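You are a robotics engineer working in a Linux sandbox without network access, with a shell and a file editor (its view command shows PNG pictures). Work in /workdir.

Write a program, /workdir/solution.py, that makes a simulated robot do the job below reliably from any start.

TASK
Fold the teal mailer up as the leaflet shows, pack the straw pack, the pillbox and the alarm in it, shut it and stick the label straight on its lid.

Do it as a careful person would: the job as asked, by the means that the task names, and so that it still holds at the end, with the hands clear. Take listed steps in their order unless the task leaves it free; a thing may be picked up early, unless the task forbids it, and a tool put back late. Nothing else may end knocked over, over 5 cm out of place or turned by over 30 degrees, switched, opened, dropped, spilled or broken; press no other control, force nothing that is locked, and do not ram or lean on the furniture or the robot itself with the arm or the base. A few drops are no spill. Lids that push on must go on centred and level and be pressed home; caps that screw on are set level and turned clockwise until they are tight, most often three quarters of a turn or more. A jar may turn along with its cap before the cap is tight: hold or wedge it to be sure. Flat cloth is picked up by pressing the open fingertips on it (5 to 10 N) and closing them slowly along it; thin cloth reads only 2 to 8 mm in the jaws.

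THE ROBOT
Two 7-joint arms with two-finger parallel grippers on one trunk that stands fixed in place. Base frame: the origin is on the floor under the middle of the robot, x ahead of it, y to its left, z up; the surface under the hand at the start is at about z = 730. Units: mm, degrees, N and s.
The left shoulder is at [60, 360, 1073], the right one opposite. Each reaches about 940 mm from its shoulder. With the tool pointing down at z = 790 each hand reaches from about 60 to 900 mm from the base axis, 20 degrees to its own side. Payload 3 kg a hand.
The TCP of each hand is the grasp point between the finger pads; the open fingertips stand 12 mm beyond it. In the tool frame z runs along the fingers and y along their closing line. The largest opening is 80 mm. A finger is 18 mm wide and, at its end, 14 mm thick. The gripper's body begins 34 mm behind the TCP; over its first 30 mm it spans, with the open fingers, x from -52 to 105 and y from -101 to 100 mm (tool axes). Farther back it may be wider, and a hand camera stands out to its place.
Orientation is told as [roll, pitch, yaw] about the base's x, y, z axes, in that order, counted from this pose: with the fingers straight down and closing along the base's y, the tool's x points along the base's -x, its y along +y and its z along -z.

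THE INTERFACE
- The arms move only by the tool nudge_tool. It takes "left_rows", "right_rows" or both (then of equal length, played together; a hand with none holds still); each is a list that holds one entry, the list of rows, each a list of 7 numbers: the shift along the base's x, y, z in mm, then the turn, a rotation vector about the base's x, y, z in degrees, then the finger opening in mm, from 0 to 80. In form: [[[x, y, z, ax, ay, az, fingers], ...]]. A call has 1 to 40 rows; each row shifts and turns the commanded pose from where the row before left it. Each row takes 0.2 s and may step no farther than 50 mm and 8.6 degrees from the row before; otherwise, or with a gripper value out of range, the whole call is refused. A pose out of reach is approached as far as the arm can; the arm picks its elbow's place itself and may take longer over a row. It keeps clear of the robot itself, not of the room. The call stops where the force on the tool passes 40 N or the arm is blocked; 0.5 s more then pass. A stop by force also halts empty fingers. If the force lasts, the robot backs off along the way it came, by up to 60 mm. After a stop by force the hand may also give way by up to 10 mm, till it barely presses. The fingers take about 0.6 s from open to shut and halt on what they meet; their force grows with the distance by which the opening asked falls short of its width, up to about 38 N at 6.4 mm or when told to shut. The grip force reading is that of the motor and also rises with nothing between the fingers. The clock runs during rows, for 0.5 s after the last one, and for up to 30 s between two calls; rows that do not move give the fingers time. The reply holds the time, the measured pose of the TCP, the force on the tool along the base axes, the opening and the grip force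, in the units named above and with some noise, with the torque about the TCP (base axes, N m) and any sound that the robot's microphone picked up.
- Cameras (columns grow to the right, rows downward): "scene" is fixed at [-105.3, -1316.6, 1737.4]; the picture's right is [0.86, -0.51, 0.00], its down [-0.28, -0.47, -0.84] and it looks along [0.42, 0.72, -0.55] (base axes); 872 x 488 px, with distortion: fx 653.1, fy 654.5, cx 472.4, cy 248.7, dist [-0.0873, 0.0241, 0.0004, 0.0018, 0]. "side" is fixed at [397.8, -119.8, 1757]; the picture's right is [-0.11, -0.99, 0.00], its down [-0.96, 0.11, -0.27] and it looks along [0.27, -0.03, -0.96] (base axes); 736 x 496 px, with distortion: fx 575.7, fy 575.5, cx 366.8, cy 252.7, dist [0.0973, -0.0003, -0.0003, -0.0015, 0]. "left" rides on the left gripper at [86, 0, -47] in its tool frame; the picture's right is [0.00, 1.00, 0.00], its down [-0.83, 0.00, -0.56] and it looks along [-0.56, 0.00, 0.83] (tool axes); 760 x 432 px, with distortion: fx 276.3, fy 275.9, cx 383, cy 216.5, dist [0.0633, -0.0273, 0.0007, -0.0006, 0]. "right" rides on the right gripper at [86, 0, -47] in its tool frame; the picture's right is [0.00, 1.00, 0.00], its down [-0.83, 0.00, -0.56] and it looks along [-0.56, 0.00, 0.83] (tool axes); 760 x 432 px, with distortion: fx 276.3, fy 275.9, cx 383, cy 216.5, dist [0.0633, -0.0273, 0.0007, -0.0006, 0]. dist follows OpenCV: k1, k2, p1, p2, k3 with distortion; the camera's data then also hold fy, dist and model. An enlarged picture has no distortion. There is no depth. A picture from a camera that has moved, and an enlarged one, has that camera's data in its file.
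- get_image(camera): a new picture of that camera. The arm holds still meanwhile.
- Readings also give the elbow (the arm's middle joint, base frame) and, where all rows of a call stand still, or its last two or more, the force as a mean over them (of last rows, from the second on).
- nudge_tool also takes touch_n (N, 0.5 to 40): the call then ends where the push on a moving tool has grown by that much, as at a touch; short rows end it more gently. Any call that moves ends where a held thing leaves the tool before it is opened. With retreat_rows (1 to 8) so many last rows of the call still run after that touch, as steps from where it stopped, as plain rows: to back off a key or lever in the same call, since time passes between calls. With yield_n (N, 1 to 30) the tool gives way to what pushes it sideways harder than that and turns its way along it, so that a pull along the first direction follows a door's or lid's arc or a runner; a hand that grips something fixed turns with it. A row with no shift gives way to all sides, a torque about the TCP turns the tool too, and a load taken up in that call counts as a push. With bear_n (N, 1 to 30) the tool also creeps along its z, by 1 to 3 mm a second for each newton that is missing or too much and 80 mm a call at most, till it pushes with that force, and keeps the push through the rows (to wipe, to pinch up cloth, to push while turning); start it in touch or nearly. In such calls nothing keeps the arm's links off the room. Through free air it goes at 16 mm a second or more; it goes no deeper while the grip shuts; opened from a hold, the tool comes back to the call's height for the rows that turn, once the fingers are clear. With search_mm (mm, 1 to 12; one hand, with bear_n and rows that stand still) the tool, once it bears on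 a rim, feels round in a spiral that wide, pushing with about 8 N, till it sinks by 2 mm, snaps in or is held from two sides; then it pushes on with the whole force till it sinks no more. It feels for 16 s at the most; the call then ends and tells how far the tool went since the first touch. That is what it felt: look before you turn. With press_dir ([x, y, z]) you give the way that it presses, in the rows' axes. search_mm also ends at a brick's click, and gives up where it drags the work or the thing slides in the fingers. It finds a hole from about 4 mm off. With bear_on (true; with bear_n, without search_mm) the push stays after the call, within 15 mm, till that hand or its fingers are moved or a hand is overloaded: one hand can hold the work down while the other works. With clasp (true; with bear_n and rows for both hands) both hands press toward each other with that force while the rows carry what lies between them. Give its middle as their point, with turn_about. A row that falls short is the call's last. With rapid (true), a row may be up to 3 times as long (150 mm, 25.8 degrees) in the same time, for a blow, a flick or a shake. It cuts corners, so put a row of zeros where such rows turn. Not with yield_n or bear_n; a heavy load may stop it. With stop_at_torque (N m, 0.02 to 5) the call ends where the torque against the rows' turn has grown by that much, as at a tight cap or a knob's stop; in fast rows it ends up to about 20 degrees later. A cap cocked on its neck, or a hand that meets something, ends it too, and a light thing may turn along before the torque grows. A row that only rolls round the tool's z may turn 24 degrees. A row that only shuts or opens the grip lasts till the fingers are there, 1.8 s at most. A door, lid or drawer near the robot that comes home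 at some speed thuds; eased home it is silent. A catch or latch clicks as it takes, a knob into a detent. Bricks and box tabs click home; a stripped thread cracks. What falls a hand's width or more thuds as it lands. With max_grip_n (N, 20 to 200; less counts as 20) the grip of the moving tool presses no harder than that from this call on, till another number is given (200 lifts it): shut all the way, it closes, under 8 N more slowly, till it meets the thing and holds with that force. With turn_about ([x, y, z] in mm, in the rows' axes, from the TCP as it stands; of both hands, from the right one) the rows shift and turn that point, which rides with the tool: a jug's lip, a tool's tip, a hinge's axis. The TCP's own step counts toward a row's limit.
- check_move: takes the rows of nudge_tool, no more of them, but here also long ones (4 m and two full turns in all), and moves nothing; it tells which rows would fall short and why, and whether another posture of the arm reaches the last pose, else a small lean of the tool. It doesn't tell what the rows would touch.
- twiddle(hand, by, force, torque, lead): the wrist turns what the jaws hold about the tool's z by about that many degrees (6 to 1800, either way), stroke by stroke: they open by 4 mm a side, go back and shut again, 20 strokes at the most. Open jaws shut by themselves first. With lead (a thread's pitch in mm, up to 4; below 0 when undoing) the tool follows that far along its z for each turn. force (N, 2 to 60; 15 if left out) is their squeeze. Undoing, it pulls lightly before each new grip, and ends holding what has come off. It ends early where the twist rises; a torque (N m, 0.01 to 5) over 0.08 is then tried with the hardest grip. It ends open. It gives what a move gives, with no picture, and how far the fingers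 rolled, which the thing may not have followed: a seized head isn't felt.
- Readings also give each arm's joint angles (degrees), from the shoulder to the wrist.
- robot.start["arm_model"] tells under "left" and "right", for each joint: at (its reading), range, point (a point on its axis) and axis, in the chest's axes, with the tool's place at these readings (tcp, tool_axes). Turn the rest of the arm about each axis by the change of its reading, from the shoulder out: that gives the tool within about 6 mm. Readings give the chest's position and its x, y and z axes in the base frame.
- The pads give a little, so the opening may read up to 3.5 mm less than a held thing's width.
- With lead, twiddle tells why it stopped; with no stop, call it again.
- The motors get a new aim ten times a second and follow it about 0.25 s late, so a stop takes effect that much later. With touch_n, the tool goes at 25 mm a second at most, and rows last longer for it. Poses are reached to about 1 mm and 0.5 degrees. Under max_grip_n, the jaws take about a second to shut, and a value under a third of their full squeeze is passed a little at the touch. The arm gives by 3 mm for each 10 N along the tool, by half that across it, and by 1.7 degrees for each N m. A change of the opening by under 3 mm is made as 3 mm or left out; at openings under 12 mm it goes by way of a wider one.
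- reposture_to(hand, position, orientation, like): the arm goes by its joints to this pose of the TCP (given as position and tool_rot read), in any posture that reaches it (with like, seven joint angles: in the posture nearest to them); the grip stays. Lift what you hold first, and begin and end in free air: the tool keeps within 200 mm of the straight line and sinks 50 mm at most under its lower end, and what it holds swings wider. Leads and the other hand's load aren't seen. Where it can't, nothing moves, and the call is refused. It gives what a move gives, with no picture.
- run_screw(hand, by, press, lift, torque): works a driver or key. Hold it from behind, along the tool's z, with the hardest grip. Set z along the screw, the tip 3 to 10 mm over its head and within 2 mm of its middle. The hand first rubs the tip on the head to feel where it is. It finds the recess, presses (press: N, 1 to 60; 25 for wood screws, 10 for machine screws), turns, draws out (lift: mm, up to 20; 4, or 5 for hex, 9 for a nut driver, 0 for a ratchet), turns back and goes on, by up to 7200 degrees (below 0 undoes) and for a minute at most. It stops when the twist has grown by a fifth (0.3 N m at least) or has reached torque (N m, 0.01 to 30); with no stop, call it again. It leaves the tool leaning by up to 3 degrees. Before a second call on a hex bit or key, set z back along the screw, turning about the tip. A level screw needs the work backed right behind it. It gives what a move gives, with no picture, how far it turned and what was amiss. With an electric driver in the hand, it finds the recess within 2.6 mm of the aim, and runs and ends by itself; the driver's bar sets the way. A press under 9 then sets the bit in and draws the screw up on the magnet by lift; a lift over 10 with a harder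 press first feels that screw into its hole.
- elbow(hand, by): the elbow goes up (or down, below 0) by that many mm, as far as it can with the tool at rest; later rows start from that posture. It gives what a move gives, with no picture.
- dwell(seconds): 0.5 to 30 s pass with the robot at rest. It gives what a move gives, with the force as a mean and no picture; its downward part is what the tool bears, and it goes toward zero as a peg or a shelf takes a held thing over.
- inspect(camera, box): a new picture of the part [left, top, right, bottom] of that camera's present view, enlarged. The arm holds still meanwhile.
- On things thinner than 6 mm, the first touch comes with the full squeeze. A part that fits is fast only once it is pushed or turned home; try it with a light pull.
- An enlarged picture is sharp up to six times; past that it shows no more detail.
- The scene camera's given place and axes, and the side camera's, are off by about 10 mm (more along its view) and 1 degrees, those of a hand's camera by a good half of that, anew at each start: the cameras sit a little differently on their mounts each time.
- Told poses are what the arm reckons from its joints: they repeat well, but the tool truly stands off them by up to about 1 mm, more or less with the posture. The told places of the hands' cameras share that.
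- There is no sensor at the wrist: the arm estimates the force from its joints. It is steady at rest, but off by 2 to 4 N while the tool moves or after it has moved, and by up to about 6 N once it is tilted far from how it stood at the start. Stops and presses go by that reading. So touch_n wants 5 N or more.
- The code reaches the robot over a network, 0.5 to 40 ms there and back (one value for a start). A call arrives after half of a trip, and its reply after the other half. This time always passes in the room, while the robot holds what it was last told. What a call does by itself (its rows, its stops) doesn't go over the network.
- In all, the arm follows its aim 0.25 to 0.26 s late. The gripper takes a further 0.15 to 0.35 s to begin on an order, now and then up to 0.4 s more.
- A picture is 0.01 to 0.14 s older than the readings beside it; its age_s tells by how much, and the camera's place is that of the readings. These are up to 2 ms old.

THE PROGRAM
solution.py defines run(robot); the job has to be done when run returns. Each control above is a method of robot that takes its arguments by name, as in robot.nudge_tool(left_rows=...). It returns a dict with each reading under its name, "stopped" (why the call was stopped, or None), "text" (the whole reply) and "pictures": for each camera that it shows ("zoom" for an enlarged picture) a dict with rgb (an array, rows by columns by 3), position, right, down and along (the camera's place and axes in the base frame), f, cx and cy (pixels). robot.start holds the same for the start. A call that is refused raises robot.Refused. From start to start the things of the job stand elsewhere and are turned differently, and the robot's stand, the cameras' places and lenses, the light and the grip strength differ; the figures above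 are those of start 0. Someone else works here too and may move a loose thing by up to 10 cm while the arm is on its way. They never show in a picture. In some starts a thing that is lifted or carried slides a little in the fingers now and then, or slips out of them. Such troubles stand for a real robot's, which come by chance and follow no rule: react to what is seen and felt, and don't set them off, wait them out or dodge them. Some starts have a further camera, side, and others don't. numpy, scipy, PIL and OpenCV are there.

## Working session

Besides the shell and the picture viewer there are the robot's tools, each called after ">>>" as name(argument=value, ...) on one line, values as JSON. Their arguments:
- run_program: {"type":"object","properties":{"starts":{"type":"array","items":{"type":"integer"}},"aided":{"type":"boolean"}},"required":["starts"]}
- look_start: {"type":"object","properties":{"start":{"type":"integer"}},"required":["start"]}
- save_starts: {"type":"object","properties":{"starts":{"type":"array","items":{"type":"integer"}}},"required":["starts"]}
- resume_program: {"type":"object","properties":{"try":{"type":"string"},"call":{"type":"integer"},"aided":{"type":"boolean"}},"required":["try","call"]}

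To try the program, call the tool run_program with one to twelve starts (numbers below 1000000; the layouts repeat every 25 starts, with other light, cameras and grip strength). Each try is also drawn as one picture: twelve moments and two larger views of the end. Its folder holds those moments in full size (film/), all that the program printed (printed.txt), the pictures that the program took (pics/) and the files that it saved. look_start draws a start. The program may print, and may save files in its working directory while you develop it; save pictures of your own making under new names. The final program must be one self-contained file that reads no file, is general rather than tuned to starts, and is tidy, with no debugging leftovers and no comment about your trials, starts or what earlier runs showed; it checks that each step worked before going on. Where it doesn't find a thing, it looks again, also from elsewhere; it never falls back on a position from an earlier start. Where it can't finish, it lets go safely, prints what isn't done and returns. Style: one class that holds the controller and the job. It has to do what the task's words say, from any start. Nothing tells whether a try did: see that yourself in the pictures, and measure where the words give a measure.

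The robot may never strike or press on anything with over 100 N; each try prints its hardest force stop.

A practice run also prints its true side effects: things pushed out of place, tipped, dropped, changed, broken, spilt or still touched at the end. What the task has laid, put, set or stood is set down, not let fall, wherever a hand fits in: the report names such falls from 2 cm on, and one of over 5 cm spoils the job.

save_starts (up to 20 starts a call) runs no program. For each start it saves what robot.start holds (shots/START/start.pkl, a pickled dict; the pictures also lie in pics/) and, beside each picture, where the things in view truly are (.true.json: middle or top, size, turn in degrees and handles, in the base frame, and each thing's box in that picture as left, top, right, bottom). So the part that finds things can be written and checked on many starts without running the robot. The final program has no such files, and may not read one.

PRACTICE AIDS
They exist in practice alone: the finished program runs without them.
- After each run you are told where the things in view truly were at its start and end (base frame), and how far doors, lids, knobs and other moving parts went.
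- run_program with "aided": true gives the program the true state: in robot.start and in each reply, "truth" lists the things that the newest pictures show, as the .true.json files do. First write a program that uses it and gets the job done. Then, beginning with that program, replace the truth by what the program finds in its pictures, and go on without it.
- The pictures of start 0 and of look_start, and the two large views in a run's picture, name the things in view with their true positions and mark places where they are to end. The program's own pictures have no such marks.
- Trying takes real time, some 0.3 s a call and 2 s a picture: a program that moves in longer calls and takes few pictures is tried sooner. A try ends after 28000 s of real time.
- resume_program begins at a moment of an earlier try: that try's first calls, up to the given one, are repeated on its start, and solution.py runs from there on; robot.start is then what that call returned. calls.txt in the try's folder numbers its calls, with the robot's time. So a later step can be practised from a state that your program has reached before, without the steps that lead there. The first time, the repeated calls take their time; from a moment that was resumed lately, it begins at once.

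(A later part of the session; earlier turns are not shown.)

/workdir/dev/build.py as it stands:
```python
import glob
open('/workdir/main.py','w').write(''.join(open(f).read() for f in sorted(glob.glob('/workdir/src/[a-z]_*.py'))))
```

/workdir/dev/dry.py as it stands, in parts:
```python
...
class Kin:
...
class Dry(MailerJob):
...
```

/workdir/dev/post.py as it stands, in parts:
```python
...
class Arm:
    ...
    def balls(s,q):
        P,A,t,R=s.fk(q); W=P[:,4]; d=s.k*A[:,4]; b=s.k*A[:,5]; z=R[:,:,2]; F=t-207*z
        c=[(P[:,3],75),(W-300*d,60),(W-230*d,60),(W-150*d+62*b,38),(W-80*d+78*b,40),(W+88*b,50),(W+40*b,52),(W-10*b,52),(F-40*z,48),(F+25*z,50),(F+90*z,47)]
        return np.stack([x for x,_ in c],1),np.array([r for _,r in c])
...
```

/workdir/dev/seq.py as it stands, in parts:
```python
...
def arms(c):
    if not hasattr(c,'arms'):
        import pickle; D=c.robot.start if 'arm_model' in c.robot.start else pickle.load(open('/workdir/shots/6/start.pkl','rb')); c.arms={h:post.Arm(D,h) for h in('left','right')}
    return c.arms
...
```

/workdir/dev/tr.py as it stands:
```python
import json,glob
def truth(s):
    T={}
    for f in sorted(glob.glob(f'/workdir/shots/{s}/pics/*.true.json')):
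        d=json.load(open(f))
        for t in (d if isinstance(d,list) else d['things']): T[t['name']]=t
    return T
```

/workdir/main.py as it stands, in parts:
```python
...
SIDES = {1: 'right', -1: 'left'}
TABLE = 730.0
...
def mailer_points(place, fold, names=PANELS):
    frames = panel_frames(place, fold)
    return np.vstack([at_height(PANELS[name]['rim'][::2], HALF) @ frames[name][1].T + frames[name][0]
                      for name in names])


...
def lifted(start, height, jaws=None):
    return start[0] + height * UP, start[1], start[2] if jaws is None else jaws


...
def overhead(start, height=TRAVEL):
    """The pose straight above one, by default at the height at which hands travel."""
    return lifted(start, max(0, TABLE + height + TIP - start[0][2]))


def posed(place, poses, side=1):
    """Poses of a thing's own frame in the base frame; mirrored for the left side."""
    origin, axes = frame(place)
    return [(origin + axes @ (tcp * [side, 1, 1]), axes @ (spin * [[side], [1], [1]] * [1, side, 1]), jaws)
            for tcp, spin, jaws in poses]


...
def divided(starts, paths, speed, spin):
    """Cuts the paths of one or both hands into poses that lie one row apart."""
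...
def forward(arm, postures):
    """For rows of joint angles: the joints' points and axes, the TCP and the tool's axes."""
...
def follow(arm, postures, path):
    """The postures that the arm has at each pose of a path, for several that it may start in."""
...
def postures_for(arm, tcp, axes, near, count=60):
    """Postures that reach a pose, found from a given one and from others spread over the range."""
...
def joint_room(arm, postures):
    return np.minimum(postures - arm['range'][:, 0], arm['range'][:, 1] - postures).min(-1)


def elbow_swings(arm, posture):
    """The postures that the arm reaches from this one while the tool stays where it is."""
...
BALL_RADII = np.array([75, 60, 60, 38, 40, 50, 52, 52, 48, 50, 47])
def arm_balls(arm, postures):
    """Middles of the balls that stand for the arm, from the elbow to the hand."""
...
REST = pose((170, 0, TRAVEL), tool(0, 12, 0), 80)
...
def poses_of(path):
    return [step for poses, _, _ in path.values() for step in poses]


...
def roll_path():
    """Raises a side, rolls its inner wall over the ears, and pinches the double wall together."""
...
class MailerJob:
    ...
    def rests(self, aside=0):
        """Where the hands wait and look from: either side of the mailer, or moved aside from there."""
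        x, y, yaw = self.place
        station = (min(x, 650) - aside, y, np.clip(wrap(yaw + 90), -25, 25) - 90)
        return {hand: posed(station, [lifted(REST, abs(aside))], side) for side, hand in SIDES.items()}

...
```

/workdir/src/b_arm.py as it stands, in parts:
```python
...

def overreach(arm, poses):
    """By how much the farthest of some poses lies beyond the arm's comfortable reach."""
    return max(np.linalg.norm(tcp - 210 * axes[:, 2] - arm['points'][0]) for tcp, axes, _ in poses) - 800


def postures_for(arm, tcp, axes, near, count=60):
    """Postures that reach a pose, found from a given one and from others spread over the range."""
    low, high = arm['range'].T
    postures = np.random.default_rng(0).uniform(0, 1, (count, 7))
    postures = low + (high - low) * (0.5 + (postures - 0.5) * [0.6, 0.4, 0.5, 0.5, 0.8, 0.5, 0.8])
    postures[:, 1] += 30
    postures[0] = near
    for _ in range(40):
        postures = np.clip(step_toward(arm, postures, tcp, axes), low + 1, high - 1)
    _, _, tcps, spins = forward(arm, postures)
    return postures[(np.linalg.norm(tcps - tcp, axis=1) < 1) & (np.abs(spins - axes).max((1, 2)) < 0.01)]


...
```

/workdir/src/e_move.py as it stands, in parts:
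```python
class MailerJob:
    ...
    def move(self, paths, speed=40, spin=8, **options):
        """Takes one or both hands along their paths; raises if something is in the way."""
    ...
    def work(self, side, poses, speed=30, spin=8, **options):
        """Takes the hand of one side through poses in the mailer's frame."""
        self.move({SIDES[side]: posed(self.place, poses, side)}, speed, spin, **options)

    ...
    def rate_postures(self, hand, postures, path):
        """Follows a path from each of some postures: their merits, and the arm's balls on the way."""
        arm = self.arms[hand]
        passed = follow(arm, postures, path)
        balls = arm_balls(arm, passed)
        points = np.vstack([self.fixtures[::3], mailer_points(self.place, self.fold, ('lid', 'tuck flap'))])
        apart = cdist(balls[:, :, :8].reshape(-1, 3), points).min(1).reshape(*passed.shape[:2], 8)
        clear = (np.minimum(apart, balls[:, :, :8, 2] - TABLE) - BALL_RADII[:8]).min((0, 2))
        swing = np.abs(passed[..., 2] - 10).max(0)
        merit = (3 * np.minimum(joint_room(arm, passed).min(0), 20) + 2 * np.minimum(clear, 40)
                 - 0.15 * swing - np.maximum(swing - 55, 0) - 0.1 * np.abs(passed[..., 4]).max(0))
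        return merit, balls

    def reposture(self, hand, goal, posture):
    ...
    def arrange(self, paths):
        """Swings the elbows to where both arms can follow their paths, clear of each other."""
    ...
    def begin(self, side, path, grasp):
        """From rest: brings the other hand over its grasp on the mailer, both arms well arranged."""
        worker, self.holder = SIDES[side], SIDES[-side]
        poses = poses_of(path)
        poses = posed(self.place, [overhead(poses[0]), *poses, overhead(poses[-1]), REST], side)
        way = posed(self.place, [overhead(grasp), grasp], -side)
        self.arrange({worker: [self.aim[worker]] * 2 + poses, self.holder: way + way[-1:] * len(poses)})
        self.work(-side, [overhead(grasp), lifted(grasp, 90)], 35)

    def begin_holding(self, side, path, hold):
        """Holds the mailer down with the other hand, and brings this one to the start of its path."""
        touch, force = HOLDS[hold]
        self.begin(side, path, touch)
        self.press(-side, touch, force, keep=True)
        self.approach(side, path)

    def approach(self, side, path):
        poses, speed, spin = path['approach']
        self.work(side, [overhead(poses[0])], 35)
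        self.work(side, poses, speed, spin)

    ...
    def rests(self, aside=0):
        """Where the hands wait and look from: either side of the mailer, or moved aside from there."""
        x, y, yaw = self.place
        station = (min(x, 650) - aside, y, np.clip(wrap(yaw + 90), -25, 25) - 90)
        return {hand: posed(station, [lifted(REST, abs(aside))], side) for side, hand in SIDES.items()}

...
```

```bash
cd /workdir; cat dev/dry.py dev/wrap.py dev/t_trace.py
```

```text
"""kinematic dry run: python dry.py layouts..."""
import sys,pickle,time,numpy as np; sys.path.insert(0,'/workdir'); sys.path.insert(0,'/workdir/dev')
if __name__=='__main__' and len(sys.argv)>1 and sys.argv[1]=='b': exec(open('/workdir/dev/build.py').read()); sys.argv.pop(1)
from main import *; import main
from tr import truth
np.set_printoptions(precision=0,suppress=True,linewidth=200)
# edge,left,leaflet
ENV={0:(428,436,(928,-96,-100)),1:(382,586,(920,96,-93)),2:(428,486,(960,-56,-101)),3:(334,584,(848,96,-98)),4:(334,434,(788,-264,-86)),5:(384,638,(860,8,-92)),
6:(284,560,(745,-10,-72)),7:(334,500,(830,-140,-95)),8:(432,560,(900,60,-83)),9:(334,560,(830,20,-102)),10:(432,586,(944,-8,-86)),11:(432,560,(950,100,-88)),12:(384,534,(892,-72,-86)),
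13:(334,600,(810,50,-95)),14:(430,486,(920,36,-87)),15:(384,480,(890,-30,-72)),16:(284,634,(788,104,-108)),17:(284,430,(790,-60,-82)),18:(384,480,(895,-90,-90)),19:(334,480,(840,-220,-97)),
20:(334,634,(868,144,-78)),21:(334,560,(860,-40,-100)),22:(430,434,(928,-56,-96)),23:(284,560,(770,-20,-85)),24:(384,400,(885,-140,-86))}
class Refused(Exception): pass
class Kin:
    Refused=Refused
    def __init__(s,n):
        s.start=pickle.load(open(f'/workdir/shots/{n}/start.pkl','rb')); s.arms={h:arm_model(s.start,h) for h in HANDS}; s.q={h:np.array(s.start[h+'_joint angles'],float) for h in HANDS}
        s.g={h:80. for h in HANDS}; s.t=0; s.cmd={h:s.pose(h)[:2] for h in HANDS}; s.worst={}; s.job=None; s.width=0
    def pose(s,h):
        _,_,t,r=forward(s.arms[h],s.q[h][None]); return t[0],r[0],s.g[h]
    def reply(s):
        r={'stopped':None,'text':'click','t':s.t}
        for h in HANDS:
            t,R,g=s.pose(h); r[h+'_position']=t; r[h+'_tool_rot']=Rotation.from_matrix(R@TOOL_DOWN).as_euler('xyz',degrees=True); r[h+'_gripper_width']=max(g,s.width if h=='left' else 0); r[h+'_joint angles']=s.q[h]; r[h+'_grasp_force']=0
        return r
    def low(s,k,v): s.worst[k]=min(s.worst.get(k,1e9),v)
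    def check(s):
        j=s.job; P={h:s.pose(h) for h in HANDS}; B={h:arm_balls(s.arms[h],s.q[h]) for h in HANDS}
        s.low('arms',arm_gap(B['left'],B['right']))
        t,R,_=P['right']; pts=np.vstack([lo+(hi-lo)*GRID for lo,hi in HAND_BOXES[:4]])@R.T+t; s.low('hands',box_gap(HAND_BOXES[:4],[P['left']],pts))
        M=mailer_points(j.place,j.fold)
        for h in HANDS:
            s.low('room '+h[0],joint_room(s.arms[h],s.q[h])); s.low('reach '+h[0],-overreach(s.arms[h],[P[h]]))
            s.low('fix '+h[0],min(box_gap(HAND_BOXES,[P[h]],j.fixtures),(cdist(B[h][:8],j.fixtures).min(1)-BALL_RADII[:8]).min()))
            s.low('link '+h[0],min((cdist(B[h][:8],M).min(1)-BALL_RADII[:8]).min(),(B[h][:8,2]-TABLE-BALL_RADII[:8]).min()))
            I=[j.item_points(n) for n in j.loose_items() if n!=j.target]
            if I: s.low('item '+h[0],box_gap(HAND_BOXES,[P[h]],np.vstack(I)))
    def nudge_tool(s,left_rows=None,right_rows=None,**k):
        rows={h:r[0] for h,r in(('left',left_rows),('right',right_rows)) if r}; n=len(next(iter(rows.values()))); assert 1<=n<=40,n
        for i in range(n):
            for h in rows:
                r=np.array(rows[h][i]); assert np.linalg.norm(r[:3])<=50 and np.linalg.norm(r[3:6])<=8.6 and 0<=r[6]<=80,r
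                t,R=s.cmd[h]; t=t+r[:3]; R=turn(r[3:6])@R; s.cmd[h]=(t,R); s.g[h]=r[6]
                q=follow(s.arms[h],s.q[h][None],[(t,R,0)])[-1]; s.q[h]=step_toward(s.arms[h],q,t,R)[0]
            s.t+=.2
            if i%2==0 or i==n-1: s.check()
        s.t+=.5; return s.reply()
    def dwell(s,seconds): s.t+=seconds; return s.reply()
    def reposture_to(s,hand,position,orientation,like):
        s.q[hand]=np.array(like); s.cmd[hand]=s.pose(hand)[:2]; s.t+=3; s.low('posture',0); s.check(); return s.reply()
GRID=np.indices((3,5,3)).reshape(3,-1).T/[2,4,2]
LIM={'arms':25,'hands':5,'room':5,'reach':-6,'fix':12,'link':15,'item':4,'posture':-1}
class Dry(MailerJob):
    target=None
    def survey(s):
        T=truth(s.n); P=lambda n:np.array([*T[n]['centre'][:2],T[n]['yaw']],float); s.place=P('teal mailer'); s.things={n:P(n) for n in THINGS}
        s.edge,s.left_edge,s.leaflet=ENV[s.n]; s.fixtures=np.vstack([leaflet_points(s.leaflet),block_points(feeder_of(s.things['label']),FEEDER)])
        s.overview(430); m=placed(s.place,(0,78))
        for over in (pose((130,0,TRAVEL),tool(0),0),pose((160,-30,TRAVEL),tool(45,10,-135),0)): s.move({h:posed((min(m[0],680),m[1],-90),[over],k) for k,h in SIDES.items()})
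    def picture(s,h): return None
    def look(s,expected=()):
        s.fold.update(expected); s.bent.update(expected); s.rest(); s.target=None
    def find_thing(s,n,v): return s.things[n]
    def find_held(s,*a): return np.zeros(3)
    def holds(s,w): return True
    def skim_table(s,h): pass
    def pick_up(s,n):
        s.target=n; r=super().pick_up(n)
        if r[2]>0: s.notes.append('grip %s %d'%(n[:5],r[2]))
        return r
    def set_down(s,n,p,*a): s.notes.append('park %s %s'%(n[:5],p)); super().set_down(n,p,*a)
    def push_blank(s,g): super().push_blank(g); s.notes.append('push %s'%s.place)
    def packed(s,n): s.stack+=16; del s.things[n]; return True
    def label_place(s): return np.zeros(3)
    def attempt(s,action,*a):
        def act():
            try: action()
            except RuntimeError as e: s.notes.append('ERR '+str(e)); raise
        super().attempt(act,*a)
def dry(n,last=99):
    k=Kin(n); j=Dry(k); j.n=n; k.job=j; j.notes=[]; t0=time.time(); out=[]
    for i,(what,f) in enumerate(j.steps()[:last]):
        k.worst={}
        try: f()
        except RuntimeError as e: out.append(f'   {i} FAILED {e} {j.notes}'); break
        bad=['%s %.0f'%(a,v) for a,v in k.worst.items() if v<LIM[a.split()[0]]]
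        if bad or j.notes: out.append(f'   {i} {what[:22]}: '+', '.join(bad)+' | '+'; '.join(j.notes))
        j.notes=[]
    print(n,'edge',j.edge,'wall',j.wall_place,'box',j.box_place,'t %.0f'%k.t,'real %.0f'%(time.time()-t0)); print('\n'.join(out),flush=True); return j
if __name__=='__main__':
    for n in sys.argv[1:]: dry(*map(int,n.split(':')))
import sys,pickle,time,traceback,numpy as np
sys.path.insert(0,'/workdir')
import main; from main import *
np.set_printoptions(precision=1,suppress=True,linewidth=220)
LOG=open('log.txt','w')
def log(*a):
    print(*a,file=LOG); LOG.flush()
class Proxy:
    def __init__(s,robot): s._r=robot; s.n=0; s.truth={}; s.fresh={}; s.start=robot.start; s.Refused=robot.Refused; s.pics=0; s.note(robot.start)
    def note(s,r):
        s.fresh={t['name']:t for t in r.get('truth') or []}; s.truth.update(s.fresh)
    def __getattr__(s,name):
        f=getattr(s._r,name)
        def g(**k):
            s.n+=1; r=f(**k); s.note(r)
            if r.get('stopped'): log('      STOP call',s.n,r['stopped'][:130])
            for key in r:
                if 'out of reach' in key: log('      SHORT call',s.n,key[:5],str(r[key])[:120])
            for l in r['text'].split('\n'):
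                if any(w in l for w in('click','thud','crack','sound','heard')): log('      SOUND call',s.n,l[:120])
            return r
        return g
SHORT=lambda n:''.join(w[0] for w in n.split())
class Dev(MailerJob):
    def true_place(s):
        t=s.robot.truth; m=t.get('teal mailer')
        if not m: return None
        f=s.robot.fresh
        K={'front wall':(0,-51.5),'back wall':(0,51.5),'left outer wall':(-93.3,0),'right outer wall':(93.3,0)}
        K={k:v for k,v in K.items() if 'pivot' in f.get('teal mailer '+k,{})}
        if len(K)<2: return np.array([*m['centre'][:2],m['yaw']],float)
        a=np.array(list(K.values()),float)@[1,1j]; b=np.array([f['teal mailer '+k]['pivot'][:2] for k in K],float)@[1,1j]
        y=np.degrees(np.angle(((b-b.mean())*np.conj(a-a.mean())).sum())); y=m['yaw']+np.clip(wrap(y-m['yaw']),-.5,.5)
        o=b.mean()-a.mean()*np.exp(1j*np.radians(y)); return np.array([o.real,o.imag,y])
    def true_fold(s,fresh=True): return {n[12:]:t['now'] for n,t in (s.robot.fresh if fresh else s.robot.truth).items() if 'now' in t and n.startswith('teal mailer ')}
    def perr(s):
        p=s.true_place()
        if p is None: return ''
        e=offset_to(s.place,p); return np.r_[placed((0,0,-s.place[2]),e[:2]),e[2]]
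    def look(s,expected=()):
        s.seen={}; t0=time.process_time()
        try: super().look(expected)
        finally:
            T=s.true_fold(False)
            log('   look c%d t%.0f'%(s.robot.n,s.reading['t']),s.place,'err',s.perr(),'share %.2f'%s.share,' '.join('%s%s %.0f/%s'%('*'*(n in expected),SHORT(n),s.fold[n],'%.0f'%T[n] if n in T else '?') for n in s.fold if n in s.bent or abs(T.get(n,0)-s.fold[n])>4),'cpu %.0f'%(time.process_time()-t0))
    def fit_mailer(s,*a,**k):
        s.share=super().fit_mailer(*a,**k); return s.share
    def find_thing(s,name,views):
        p=super().find_thing(name,views); t=s.robot.truth.get(name)
        if len(views)!=2: log('      find',name,len(views),p,'err',None if p is None or not t else offset_to((*t['centre'][:2],t['yaw']),p,360 if name=='label' else 180))
        elif p is not None and t and not near((*t['centre'][:2],t['yaw']),p,20,180): log('      WRONG',name,p,t['centre'])
        return p
    def find_held(s,name,views,hand,corners):
        r=super().find_held(name,views,hand,corners); t=s.robot.truth.get(name); tcp,axes,_=s.measured(hand)
        log('      held',name,r,t and ((np.array(t['centre'])-tcp)@axes,corners.mean(0),t['yaw'],t['tilt'])); return r
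    def status(s,tag,hands=HANDS):
        o,M=frame(s.place); T=s.true_fold(); out=[]
        for h in hands:
            tcp,ax,g=s.measured(h); F=np.array(s.reading[h+'_wrist_force'])@M
            if h==s.holder: out.append('%s F%s'%(h[0],F.round().astype(int)))
            elif tcp[2]<TABLE+TRAVEL-20: out.append('%s%s e%s F%s g%.0f/%.0f'%(h[0],((tcp+TIP*ax[:,2]-o)@M).round().astype(int),((tcp-s.aim[h][0])@M).round().astype(int),F.round().astype(int),g,s.reading[h+'_grasp_force']))
        gap=arm_gap(*[arm_balls(s.arms[h],s.joints(h)) for h in HANDS]); room=min(joint_room(s.arms[h],s.joints(h)) for h in HANDS)
        log('     ',tag,'c%d'%s.robot.n,*out,s.perr(),' '.join('%s %.0f'%(SHORT(n),v) for n,v in T.items() if abs(v-s.fold.get(n,0))>4),'GAP %.0f'%gap if gap<30 else '','ROOM %.0f'%room if room<6 else '')
    def strokes(s,side,path,*names):
        for n in names: super().strokes(side,path,n); s.status(n)
    def approach(s,side,path): super().approach(side,path); s.status('approach')
    def bear(s,*a,**k): super().bear(*a,**k); s.status('bear')
    def set_jaws(s,*a): super().set_jaws(*a); s.status('jaws')
    def feel(s,*a,**k): r=super().feel(*a,**k); s.status('feel'); return r
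    def reposture(s,h,goal,q):
        q0=s.joints(h); super().reposture(h,goal,q); log('      posture',h,q0.round().astype(int),'->',q.round().astype(int),'miss %.0f'%np.abs(s.joints(h)-q).max())
    def choose_places(s): super().choose_places(); log('   plan edge',s.edge,s.left_edge,'leaflet',s.leaflet,'blank',s.place,'wall',s.wall_place,'box',s.box_place)
    def push_blank(s,goal): log('   push',s.place,'->',goal); super().push_blank(goal); s.status('pushed')
    def set_down(s,name,place,*a): log('   park',name,s.things[name],'->',place); super().set_down(name,place,*a)
    def packed(s,name):
        r=super().packed(name); t=s.robot.truth.get(name); o,M=frame(s.place); log('   packed',name,r,t and ((np.array(t['centre'])-o)@M,wrap(t['yaw']-s.place[2],180),t['tilt'])); return r
    def label_place(s):
        r=super().label_place(); t=s.robot.truth.get('label'); o,M=frame(s.place); log('   label',r,t and ((np.array(t['centre'])-o)@M,wrap(t['yaw']-s.place[2]),t['tilt'],t['foot_top_z'])); return r
    def attempt(s,action,*a):
        def act():
            try: action()
            except RuntimeError as e:
                log('   INTERRUPTED',str(e)[:100],[f'{f.name}:{f.lineno}' for f in traceback.extract_tb(e.__traceback__)[1:] if 'main' in f.filename]); s.status('at'); raise
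        super().attempt(act,*a)
    def steps(s):
        out=[]
        for i,(what,f) in list(enumerate(super().steps()))[s.first:s.last]:
            def g(i=i,what=what,f=f):
                s.save(i); log('STEP',i,what,'call',s.robot.n,'t',s.reading['t'])
                try: f()
                except BaseException as e: log('FAILED',what,repr(e)[:200]); raise
                s.save(i+1)
            out.append((what,g))
        return out
    def save(s,i):
        d={k:v for k,v in s.__dict__.items() if k not in('robot','reading','views')}; d['calls']=s.robot.n; d['truth']=s.robot.truth
        pickle.dump(d,open('state_%02d.pkl'%i,'wb'))
def go(robot,first=0,last=99,state=None,cls=None):
    p=Proxy(robot); cls=cls or Dev
    if state:
        d=pickle.load(open('/workdir/runs/%s/state_%02d.pkl'%(state,first),'rb')); j=cls.__new__(cls); j.__dict__.update(d); j.robot=p; j.reading=robot.start; p.n=d['calls']; p.truth={**d['truth'],**p.truth}; j.views=[]
    else: j=cls(p)
    j.first,j.last=first,last; t=time.time()
    if last<99: print("(partial run: steps %d..%d only)"%(first,last-1))
    j.run(); log('END call',p.n,'t',j.reading['t'],'real %.0f'%(time.time()-t)); return j
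from dry import *
import traceback
n,first,last=map(int,sys.argv[1:4])
k=Kin(n); j=Dry(k); j.n=n; k.job=j; j.notes=[]
on=False
def wrapf(name):
    f=getattr(k,name)
    def g(**a):
        w=k.worst; k.worst={}; r=f(**a)
        if on:
            st=[x.name for x in traceback.extract_stack() if 'main' in x.filename and x.name not in('play','move','attempt','work','action','in_place','box_attempt')][1:]
            print(name[:4],'/'.join(st[-2:]).ljust(26),*[f"{h[0]}{k.pose(h)[0]-[0,0,730]}{k.q[h]}" for h in HANDS if h+'_rows' in a or a.get('hand')==h],', '.join('%s %.0f'%(a,v) for a,v in k.worst.items() if v<LIM[a.split()[0]]))
        return r
    setattr(k,name,g)
wrapf('nudge_tool'); wrapf('reposture_to')
for i,(what,f) in enumerate(j.steps()[:last]):
    on=i>=first
    if on: print('STEP',what)
    f()
```

```bash
cd /workdir; export OMP_NUM_THREADS=1 OPENBLAS_NUM_THREADS=1; python - <<'E'
import re
p='src/e_move.py'; s=open(p).read()
old=s[s.index("        poses = poses_of(path)\n        poses = posed(self.place, [overhead"):s.index("    def begin_holding")]
new='''        *poses, rest = posed(self.place, poses_of(path) + [REST], side)
        poses = [overhead(poses[0]), *poses, overhead(poses[-1]), rest]
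        grasp, = posed(self.place, [grasp], -side)
        self.arrange({worker: [self.aim[worker]] * 2 + poses, self.holder: [overhead(grasp)] + [grasp] * (len(poses) + 1)})
        self.move({self.holder: [overhead(grasp), lifted(grasp, 90)]}, 35)

'''
s=s.replace(old,new)
s=s.replace("        self.work(side, [overhead(poses[0])], 35)\n","        self.move({SIDES[side]: [overhead(*posed(self.place, poses[:1], side))]}, 35)\n")
s=s.replace("station = (min(x, 650) - aside, y,","station = (np.clip(x - aside, 420, 650), y,")
open(p,'w').write(s)
E
grep -n overhead src/*.py | cut -c1-170; cd dev; python build.py; python - <<'E'
from dry import *
k=Kin(6); a=k.arms['right']
for j4 in (100,120,140,150,160,165,170,174):
    out=[]
    for j6 in (0,45,90):
      for j5 in (0,90):
        q=np.array([[0,10,0,j4,j5,j6,0.]]); P,A,t,R=forward(a,q); out.append(np.linalg.norm(t[0]-210*R[0][:,2]-a['points'][0]))
    print(j4,np.array(out))
print(a['points'],a['axes'].round(2),a['tcp'],a['at'])
E
```

```text
src/b_arm.py:29:def overhead(start, height=TRAVEL):
src/e_move.py:176:        poses = [overhead(poses[0]), *poses, overhead(poses[-1]), rest]
src/e_move.py:178:        self.arrange({worker: [self.aim[worker]] * 2 + poses, self.holder: [overhead(grasp)] + [grasp] * (len(poses) + 1)})
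src/e_move.py:179:        self.move({self.holder: [overhead(grasp), lifted(grasp, 90)]}, 35)
src/e_move.py:190:        self.move({SIDES[side]: [overhead(*posed(self.place, poses[:1], side))]}, 35)
src/e_move.py:197:            path = [overhead(self.aim[hand], height), overhead(goal, height)]
src/e_move.py:216:                self.move({hand: [overhead(self.aim[hand])]}, 30)
src/f_see.py:180:        self.move({hand: [overhead(self.aim[hand], 400)] for hand in HANDS})
src/h_job.py:14:                self.arrange_one('left', [overhead(goal), goal])
100 [642. 583. 667. 626. 646. 644.]
120 [568. 502. 584. 538. 556. 554.]
140 [477. 408. 486. 437. 452. 449.]
150 [427. 357. 432. 382. 396. 393.]
160 [373. 304. 376. 327. 339. 337.]
165 [346. 277. 348. 299. 310. 308.]
170 [318. 250. 319. 271. 282. 280.]
174 [295. 229. 296. 250. 261. 258.]
[[  60. -360. 1073.]
 [  60. -360. 1073.]
 [  22. -376. 1386.]
 [  90. -331. 1397.]
 [ 405. -128. 1280.]
 [ 405. -128. 1280.]
 [ 479.  -80. 1172.]] [[ 0.  0.  1.]
 [-0.  1.  0.]
 [-0. -0.  1.]
 [-1.  1. -0.]
 [ 1.  0. -0.]
 [-1.  1.  0.]
 [-0.  0. -1.]] [ 479.  -80. 1072.] [ 23.  -8.  11. 127.   2.  60.  32.]
```

```bash
cd /workdir; export OMP_NUM_THREADS=1 OPENBLAS_NUM_THREADS=1; python - <<'E'
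p='src/b_arm.py'; s=open(p).read()
old=s[s.index("def overreach"):s.index("def postures_for")]
new='''def overreach(arm, poses):
    """By how much the worst of some poses lies beyond the arm's comfortable reach, or short of it."""
    spans = [np.linalg.norm(tcp - 210 * axes[:, 2] - arm['points'][0]) for tcp, axes, _ in poses]
    return max(max(spans) - 800, 345 - min(spans))


'''
s=s.replace(old,new); open(p,'w').write(s)
E
cd dev; python build.py; (python dry.py 6 0 > /tmp/a.txt 2>&1 &) ; python dry.py 16 10 > /tmp/b.txt 2>&1; sleep 5; cat /tmp/a.txt /tmp/b.txt
```

```text
6 edge 284 wall [ 354 -140  -70] box [480  20 -90] t 975 real 47
   1 make room:  | grip alarm 45; park alarm [424 460 180]
   2 raise the front wall:  | push [ 354. -140.  -70.]
   5 loosen the right side: room r -6, reach r -80, link r 3 | 
   12 roll the left side ove: room l -39, link l -26 | 
   13 fold the tuck flap: arms 14, room l -50 | 
   14 fold the right wing: arms -1, room l -43 | 
   15 fold the left wing: room l -37 | 
   16 pack the straw pack: arms -0, room l -48 | 
   17 pack the pillbox: room l -94, fix l -5 | 
   18 pack the alarm: room l -85 | 
   19 raise the lid: arms 8, room l -99 | 
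   20 shut the lid: arms -5, room l -93, fix l -27 | 
   21 stick the label on: arms 10, hands -12, room l -112, fix l -48, room r 3, fix r 12 | 
   22 smooth the label down: arms 10, room l -73, room r 3 | 
0 edge 428 wall [508 -60 -50] box [503  20 -90] t 1022 real 47
   1 make room:  | park straw [658 361   0]; park pillb [628 236  90]
   2 raise the front wall: arms -3 | push [508. -60. -50.]
   9 fold in the left back : link r 12 | 
   10 fold in the left front: link r 12 | 
   12 roll the left side ove: arms 1 | 
   13 fold the tuck flap: link l 9 | 
   16 pack the straw pack: arms 16 | 
   17 pack the pillbox: arms 16 | 
   18 pack the alarm: arms 13 | 
   19 raise the lid: room r -5 | 
   20 shut the lid: room r -1 | 
   21 stick the label on: reach r -14, fix r 12 | 
Interrupted: the hands cannot get at the blank
Interrupted: the hands cannot get at the blank
Interrupted: the hands cannot get at the blank
Interrupted: the hands cannot get at the blank
Interrupted: the hands cannot get at the blank
Interrupted: the hands cannot get at the blank
Interrupted: the hands cannot get at the blank
Interrupted: the blank does not get to the edge of the table
16 edge 284 wall [364  40 -50] box [560 160 -90] t 1007 real 70
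   1 make room:  | park straw [394 534 270]; park pillb [634 534  90]; park alarm [724 259  90]
   2 raise the front wall: room l 4, reach l -23 | push [368.  39. -56.]; ERR the hands cannot get at the blank; ERR the hands cannot get at the blank; ERR the hands cannot get at the blank; ERR the hands cannot get at the blank; ERR the hands cannot get at the blank; ERR the hands cannot get at the blank; ERR the hands cannot get at the blank; ERR the blank does not get to the edge of the table
   3 loosen the back: room l 4, reach l -23 | 
   4 raise the back wall: room l 4, reach l -23 | 
   5 loosen the right side: room l -5, reach l -76, link r -22 | 
   9 fold in the left back : link l 13 | 
   13 fold the tuck flap: arms 19, link l 7 | 
   18 pack the alarm:  | grip alarm 45; park alarm [694 509   0]
   21 stick the label on: room r 3, reach r -83, fix r 12 | 
10 edge 432 wall [512   0 -50] box [507  20 -90] t 1074 real 52
   1 make room: room l -15 | park alarm [572 411  90]; park straw [692 411  90]; grip pillb 20; park pillb [572 536   0]
   2 raise the front wall: arms 4 | push [546.  28.  -9.]; push [512.   0. -50.]
   9 fold in the left back : link r 13 | 
   10 fold in the left front: link r 13 | 
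   12 roll the left side ove: arms 8 | 
   13 fold the tuck flap: link l 9 | 
   16 pack the straw pack: arms 17 | 
   17 pack the pillbox: arms 17 | 
   18 pack the alarm: arms 15 | 
   19 raise the lid: room r -6 | 
   20 shut the lid: room r -5 | 
   21 stick the label on: fix r 12 | 
```

```bash
cd /workdir/dev; export OMP_NUM_THREADS=1 OPENBLAS_NUM_THREADS=1; python t_trace.py 6 5 13 > /tmp/a.txt; awk '/STEP loosen the right/,/STEP loosen the left/' /tmp/a.txt | head -12 | cut -c1-200;  awk '/STEP roll the left/,0' /tmp/a.txt | cut -c1-200
```

```text
STEP loosen the right side
repo arrange/reposture          r[ 479. -302.  262.][  13.  -13.   -9.  146.   12.   52. -114.] 
nudg keep_in_place/slide        r[ 307. -200.  102.][ 16.  -6.  23. 178.  12.   1. -83.] room r -6, reach r -80
nudg keep_in_place/slide        r[ 313. -198.   50.][  18.   14.   26.  171.   41.  -14. -107.] room r -3, reach r -79
nudg slide/set_jaws             r[ 313. -198.   50.][  18.   14.   26.  171.   41.  -14. -107.] room r 3, reach r -57
nudg keep_in_place/slide        l[480. 193. 262.][ 35. -12. -16. 146.  12.  43. -79.] r[421. -20.  50.][ 83.  31. -32. 137.  40.  15. -73.] room r 3, reach r -57, link r 3
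nudg slide/set_jaws             r[421. -20.  50.][ 83.  31. -32. 137.  40.  15. -73.] 
nudg keep_in_place/slide        r[416. -20. 102.][ 93.  23. -44. 141.  30.  20. -65.] 
nudg rest/rise                  r[416. -20. 262.][114. -15. -69. 138. -27.  46. -26.] 
nudg keep_in_place/rest         l[480. 193. 262.][ 35. -12. -16. 146.  12.  43. -79.] r[ 480. -153.  262.][ 99. -35. -75. 142. -32.  47. -43.] 
repo arrange/reposture          l[480. 193. 262.][ 43. -13. -24. 146.   9.  42. -77.] 
repo arrange/reposture          r[ 480. -153.  262.][ 24.  -9.  -1. 143.  16.  42. -78.] 
STEP roll the left side over
repo arrange/reposture          l[480. 193. 262.][-32. -18.  50. 144.  34.  49. -96.] 
nudg begin_holding/begin        r[ 423. -136.  145.][-48.  40.  83. 141. -60.  65.  78.] 
nudg begin_holding/press        r[ 423. -136.   69.][-37.  45.  67. 139. -70.  60.  84.] 
nudg begin_holding/press        r[ 423. -136.   59.][-36.  46.  65. 138. -72.  59.  85.] 
nudg begin_holding/press        r[ 423. -136.   53.][-35.  47.  64. 138. -73.  59.  86.] 
nudg press/bear                 r[ 423. -136.   53.][-35.  47.  64. 138. -73.  59.  86.] 
nudg begin_holding/approach     l[465. 273. 262.][ -32.  -21.   37.  149.   43.   55. -115.] 
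nudg begin_holding/approach     l[465. 273.  38.][ -29.   25.   37.  149.   41.   10. -125.] 
nudg roll/strokes               l[465. 251.  18.][ -26.   31.   37.  148.   41.    6. -124.] 
nudg roll/strokes               l[456. 181. 103.][-19.  16.  49. 149.  81.   3. -54.] 
nudg roll/strokes               l[458. 115.  65.][ -1.  28.  39. 135. 109.  -5. -79.] 
nudg roll                       r[ 480. -153.  262.][-71.  68. 101. 138. -62.  70. -23.] 
nudg roll/strokes               l[458. 102.  41.][ -6.  59.  55. 109. 115. -50. -96.] room l -17, link l -21
nudg roll/feel                  l[458. 109.  37.][ -6.  58.  54. 110. 115. -50. -96.] room l -17, link l -26
nudg roll/bear                  l[458. 109.  37.][ -6.  58.  54. 110. 115. -50. -96.] room l -17, link l -26
nudg roll/set_jaws              l[458. 109.  37.][ -6.  58.  54. 110. 115. -50. -96.] room l -17, link l -26
nudg roll/bear                  l[458. 109.  37.][ -6.  58.  54. 110. 115. -50. -96.] room l -17, link l -26
nudg roll/set_jaws              l[458. 109.  37.][ -6.  58.  54. 110. 115. -50. -96.] room l -17, link l -26
nudg roll/strokes               l[440. 210. 142.][ -34.   47.   73.  127.  120.  -54. -134.] room l -21, link l -7
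nudg rest/rise                  l[440. 210. 262.][ -44.   43.   88.  121.  132.  -67. -142.] room l -34
nudg rest                       l[480. 193. 262.][ -44.   64.   96.  116.  120.  -72. -199.] r[ 480. -153.  262.][-71.  68. 101. 138. -62.  70. -23.] room l -39
```

```bash
cd /workdir/dev; export OMP_NUM_THREADS=1 OPENBLAS_NUM_THREADS=1; cat > t_feas.py <<'E'
from dry import *
k=Kin(6); j=Dry(k); j.n=6; k.job=j; j.notes=[]; j.edge=284
j.fixtures=np.array([[2000,0,0.]]*6)
def nat(hand,p):
    arm=j.arms[hand]; Q=postures_for(arm,*p[:2],k.q[hand],100); Q=Q[(Q[:,5]>0)&(np.abs(Q[:,0])<90)&(np.abs(Q[:,2])<90)]; return Q[np.abs(Q[:,2]-10).argmin()]
def test(place,path,side,fold):
    j.place=np.array(place,float); j.fold.update(fold); hand=SIDES[side]; arm=j.arms[hand]
    rest=j.rests()[hand][0]; q=nat(hand,rest); S=elbow_swings(arm,q); S=S[np.argsort(S[:,2])]
    P=posed(j.place,poses_of(path),side); P=[overhead(P[0]),*P,overhead(P[-1]),rest]
    steps=[s[hand] for s in divided({hand:rest},{hand:P},60,20)]
    passed=follow(arm,S,steps); balls=arm_balls(arm,passed); pts=mailer_points(j.place,j.fold,('lid','tuck flap'))
    apart=cdist(balls[:,:,:8].reshape(-1,3),pts).min(1).reshape(*passed.shape[:2],8); clear=(np.minimum(apart,balls[:,:,:8,2]-TABLE)-BALL_RADII[:8]).min((0,2))
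    return S[:,2],joint_room(arm,passed).min(0),clear,passed[...,5].min(0),np.abs(passed[...,4]).max(0)
if __name__=='__main__':
  for x in (480,520,560):
    for y in (-60,0,60):
        r=test((x,y,-90),roll_path(),1,{'back wall':88,'lid':10,'tuck flap':10})
        ok=(np.abs(r[0])<75)
        print(x,y,' '.join('%d:%d/%d/%d'%tuple(c) for c in np.array(r[:4]).T[ok][::1]))
E
python t_feas.py
```

```text
480 -60 -74:-14/79/-14 -71:-48/86/-13 -68:-63/88/-13 -64:-73/89/-13 -59:-80/89/-13 -53:-84/89/-13 -46:-87/85/-14 -38:18/53/22 -31:12/51/16 -23:16/50/13 -15:17/49/10 -6:16/48/7 1:16/47/4 9:16/46/1 17:16/45/0 25:16/43/0 33:16/42/0 41:-40/-24/-73 48:-38/-23/-71 55:-41/-24/-74 61:15/61/-17 66:16/71/-15 69:18/53/20 71:20/48/28 72:21/44/36 72:21/41/51 73:22/42/44
480 0 -72:-68/87/-13 -68:-77/88/-13 -63:-83/89/-13 -57:-89/89/-13 -51:-93/89/-14 -43:-96/84/-15 -35:11/61/21 -27:7/58/15 -19:20/57/11 -11:20/55/8 -3:20/54/5 5:20/52/3 13:20/51/1 21:20/49/0 29:20/46/-2 37:-42/-24/-75 45:-41/-24/-74 53:16/71/-16 60:13/64/-19 65:16/71/-16 70:17/80/-15 72:22/62/24 74:24/64/31 74:24/57/50
480 60 -74:-82/87/-11 -70:-87/88/-11 -64:-91/89/-12 -57:-94/89/-12 -49:-98/89/-12 -41:13/73/24 -33:5/71/18 -25:22/69/14 -16:22/67/10 -8:22/66/8 0:23/65/5 8:23/64/1 16:23/62/-1 25:23/61/-4 33:23/59/-8 41:-35/-23/-68 49:19/71/-13 57:20/78/-12 64:20/84/-12 70:20/88/-12 74:20/89/-12
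520 -60 -72:-61/89/-8 -68:-65/89/-8 -62:-69/89/-8 -55:-72/89/-7 -47:25/55/24 -39:21/56/20 -30:24/55/17 -22:24/55/14 -14:23/54/11 -5:23/54/9 2:23/54/6 10:23/54/5 19:23/55/4 27:23/56/1 35:23/59/-1 43:23/64/-4 51:23/71/-5 59:23/77/-6 66:23/82/-6 71:23/87/-7
520 0 -71:-74/89/-8 -65:-77/89/-8 -57:-79/89/-7 -49:26/65/27 -41:19/64/22 -32:28/64/18 -24:27/63/15 -16:27/63/12 -7:27/63/9 0:27/63/7 9:27/63/4 17:27/65/2 26:27/67/0 34:27/71/-3 42:27/77/-4 51:27/82/-5 59:26/87/-6 66:26/89/-6 73:25/89/-7
520 60 -74:-81/88/-6 -65:-83/89/-6 -57:29/77/28 -49:26/76/25 -40:17/76/21 -32:30/75/17 -23:30/75/14 -15:30/75/11 -6:30/76/8 1:30/78/5 10:30/80/2 18:30/83/0 27:29/88/-1 35:29/89/-2 44:29/89/-3 52:28/89/-4 61:27/89/-5 69:27/89/-5
560 -60 -74:-60/89/-2 -65:-61/89/-2 -57:33/57/28 -49:32/60/25 -40:32/60/22 -32:32/60/19 -23:31/61/17 -15:31/61/14 -6:31/62/12 1:31/64/10 10:31/66/8 18:31/69/5 27:31/73/3 35:31/78/1 44:31/84/0 52:31/89/0 61:30/89/-1 69:30/89/-1
560 0 -74:-68/89/-2 -66:36/67/33 -58:36/69/29 -50:36/69/26 -41:28/69/23 -33:35/69/20 -24:35/70/17 -16:35/71/14 -7:34/72/12 0:34/74/9 9:34/77/6 17:34/81/4 26:34/85/2 34:33/89/0 43:32/89/0 51:31/89/-1 60:31/89/-1 68:30/89/-2
560 60 -70:-74/88/-1 -63:38/81/29 -55:38/81/27 -47:38/81/24 -38:38/81/21 -30:38/82/18 -21:37/83/15 -13:37/85/12 -4:37/87/9 3:37/89/7 12:37/89/5 20:36/89/3 28:35/89/2 37:34/89/1 45:33/89/0 54:32/89/0 61:31/89/-1 69:26/80/31 74:30/88/-2
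```

```bash
cd /workdir; export OMP_NUM_THREADS=1 OPENBLAS_NUM_THREADS=1; python - <<'E'
p='src/e_move.py'; s=open(p).read()
old=s[s.index("        swing = np.abs(passed[..., 2] - 10)"):s.index("        return merit, balls")]
new='''        swing = np.abs(passed[..., 2] - 10).max(0)
        merit = (3 * np.minimum(joint_room(arm, passed).min(0), 20) + 2 * np.minimum(clear, 40)
                 + 3 * np.minimum(passed[..., 5].min(0), 8)
                 - 0.15 * swing - np.maximum(swing - 55, 0) - 0.1 * np.abs(passed[..., 4]).max(0))
'''
s=s.replace(old,new); open(p,'w').write(s)
E
cd dev; python build.py; python t_trace.py 0 2 22 > /tmp/a.txt; grep -n "STEP\|arms\|room\|reach\|fix\|link\|hands" /tmp/a.txt | cut -c1-210 | grep -B1 -v STEP | grep -v '^--'
```

```text
1:STEP raise the front wall
23:nudg follow_path/strokes        l[442. -40.  65.][ 21.  32.  25. 124. -36.  31.  23.] arms 1
24:nudg follow_path/strokes        l[475. -12.  40.][ 19.  35.  22. 122. -38.  29.  21.] arms -3
25:nudg follow_path/strokes        l[430. -49. 114.][ 19.  25.  29. 125. -30.  36.  21.] arms -3
26:nudg rest/rise                  l[430. -49. 262.][ 12.   8.  38. 123. -12.  51.   7.] arms 8
144:STEP fold in the left back ear
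149:nudg begin_holding/press        r[ 503. -123.   15.][  77.   46.  -48.  129.   92.   46. -132.] link r 12
150:nudg press/bear                 r[ 503. -123.   15.][  77.   46.  -48.  129.   92.   46. -132.] link r 12
151:nudg begin_holding/approach     l[560. 189. 262.][105. -80. -87. 131. -57.  56. -42.] link r 12
152:nudg begin_holding/approach     l[533. 135.  40.][ 117.  -87. -115.  128.  -81.   36.  -37.] link r 12
153:nudg follow_path/strokes        l[530.  56.  47.][ 139.  -84. -107.  130. -127.   75.   98.] link r 12
154:nudg follow_path/strokes        l[500. 119. 105.][ 119.  -75. -104.  141. -111.   51.   48.] link r 12
155:nudg rest/rise                  l[500. 119. 262.][111. -70. -81. 143. -86.  60.  40.] link r 12
156:nudg rest/rise                  l[503. 193. 262.][107. -77. -78. 136. -67.  78. -26.] link r 12
219:STEP fold the tuck flap
230:nudg follow_path/strokes        l[639.  40.  91.][ 45.  37. -15. 112.  -1.  17. -56.] arms -10, link l 7
231:nudg follow_path/strokes        l[634.  40. 158.][ 42.  29. -13. 111.   1.  32. -60.] arms -10, link l 14
232:nudg follow_path/strokes        l[622.  40. 222.][ 44.  21. -14. 112.  -1.  38. -58.] arms -0
263:STEP pack the straw pack
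265:nudg reach_for/travel           l[658. 361. 140.][  5.  25.  -5. 117.   4.  39.  -2.] 
266:nudg reach_for/travel           l[658. 361.  60.][  4.  34.  -4. 116.   5.  30.  -3.] 
271:nudg pack/travel                l[471.  20. 142.][ 27.  15.  12. 135. -23.  24. -31.] arms 19
276:nudg rest/rise                  l[461.  20. 262.][ 25.  -1.  17. 135. -10.  39. -41.] arms 15
278:STEP pack the pillbox
279:nudg reach_for/travel           l[628. 236. 140.][ 16.  22.  -4. 121.   2.  37. -79.] 
280:nudg reach_for/travel           l[628. 236.  60.][ 16.  32.  -3. 119.   3.  28. -80.] 
290:nudg rest/rise                  l[461.  20. 262.][ 36.  -1.   5. 135. -10.  39. -41.] arms 15
292:STEP pack the alarm
294:nudg reach_for/travel           l[730. 230. 140.][  5.  37.   7.  96.  -6.  48. -85.] 
295:nudg reach_for/travel           l[730. 230.  60.][  6.  46.   6.  94.  -7.  41. -84.] 
300:nudg pack/travel                l[472.  20. 142.][ 22.  16.  17. 134. -18.  28. -36.] arms 11
305:nudg rest/rise                  l[462.  20. 262.][ 21.   0.  21. 132.  -6.  43. -45.] arms 12
307:STEP raise the lid
310:nudg begin_holding/press        r[ 488. -119.   34.][ 162.  -38. -139.  132.  -56.   29.  -22.] room r 2
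311:nudg begin_holding/press        r[ 488. -118.   24.][ 163.  -39. -141.  132.  -57.   28.  -21.] room r 1
312:nudg begin_holding/press        r[ 488. -118.   18.][ 164.  -40. -142.  131.  -58.   28.  -20.] room r 0
313:nudg press/bear                 r[ 488. -118.   18.][ 164.  -40. -142.  131.  -58.   28.  -20.] room r 0
314:nudg begin_holding/approach     l[695.  45. 271.][23. 51.  2. 49.  6. 98. 24.] room r 0
315:nudg begin_holding/approach     l[661.  45.  85.][24. 53.  2. 74.  7. 72. 22.] room r 0
316:nudg follow_path/strokes        l[504.  45. 128.][ 32.  20.   3. 125.   3.  39.  32.] room r 0
317:nudg follow_path/strokes        l[581.  45. 245.][ 29.  18.   1. 108.   3.  58.  29.] room r 0
318:nudg rest/rise                  l[503. 193. 262.][ 20.  -8.  -2. 141.  16.  44. -84.] room r 0
319:nudg rest/rise                  r[ 488. -119.  262.][108. -17. -77. 135. -21.  51. -45.] room r 4
346:STEP stick the label on
348:repo jump/reposture             r[ 519. -487.  174.][-118.   72.   80.  152. -133.   40.  -24.] reach r -14
349:nudg lay_label/peel_label       r[ 554. -491.   95.][-107.   79.   69.  142. -145.   41.  -21.] reach r -14
350:nudg lay_label/peel_label       r[ 585. -495.   93.][-102.   81.   69.  136. -143.   41.  -22.] fix r 12
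351:nudg lay_label/peel_label       r[ 585. -495.   93.][-102.   81.   69.  136. -143.   41.  -22.] fix r 12
```

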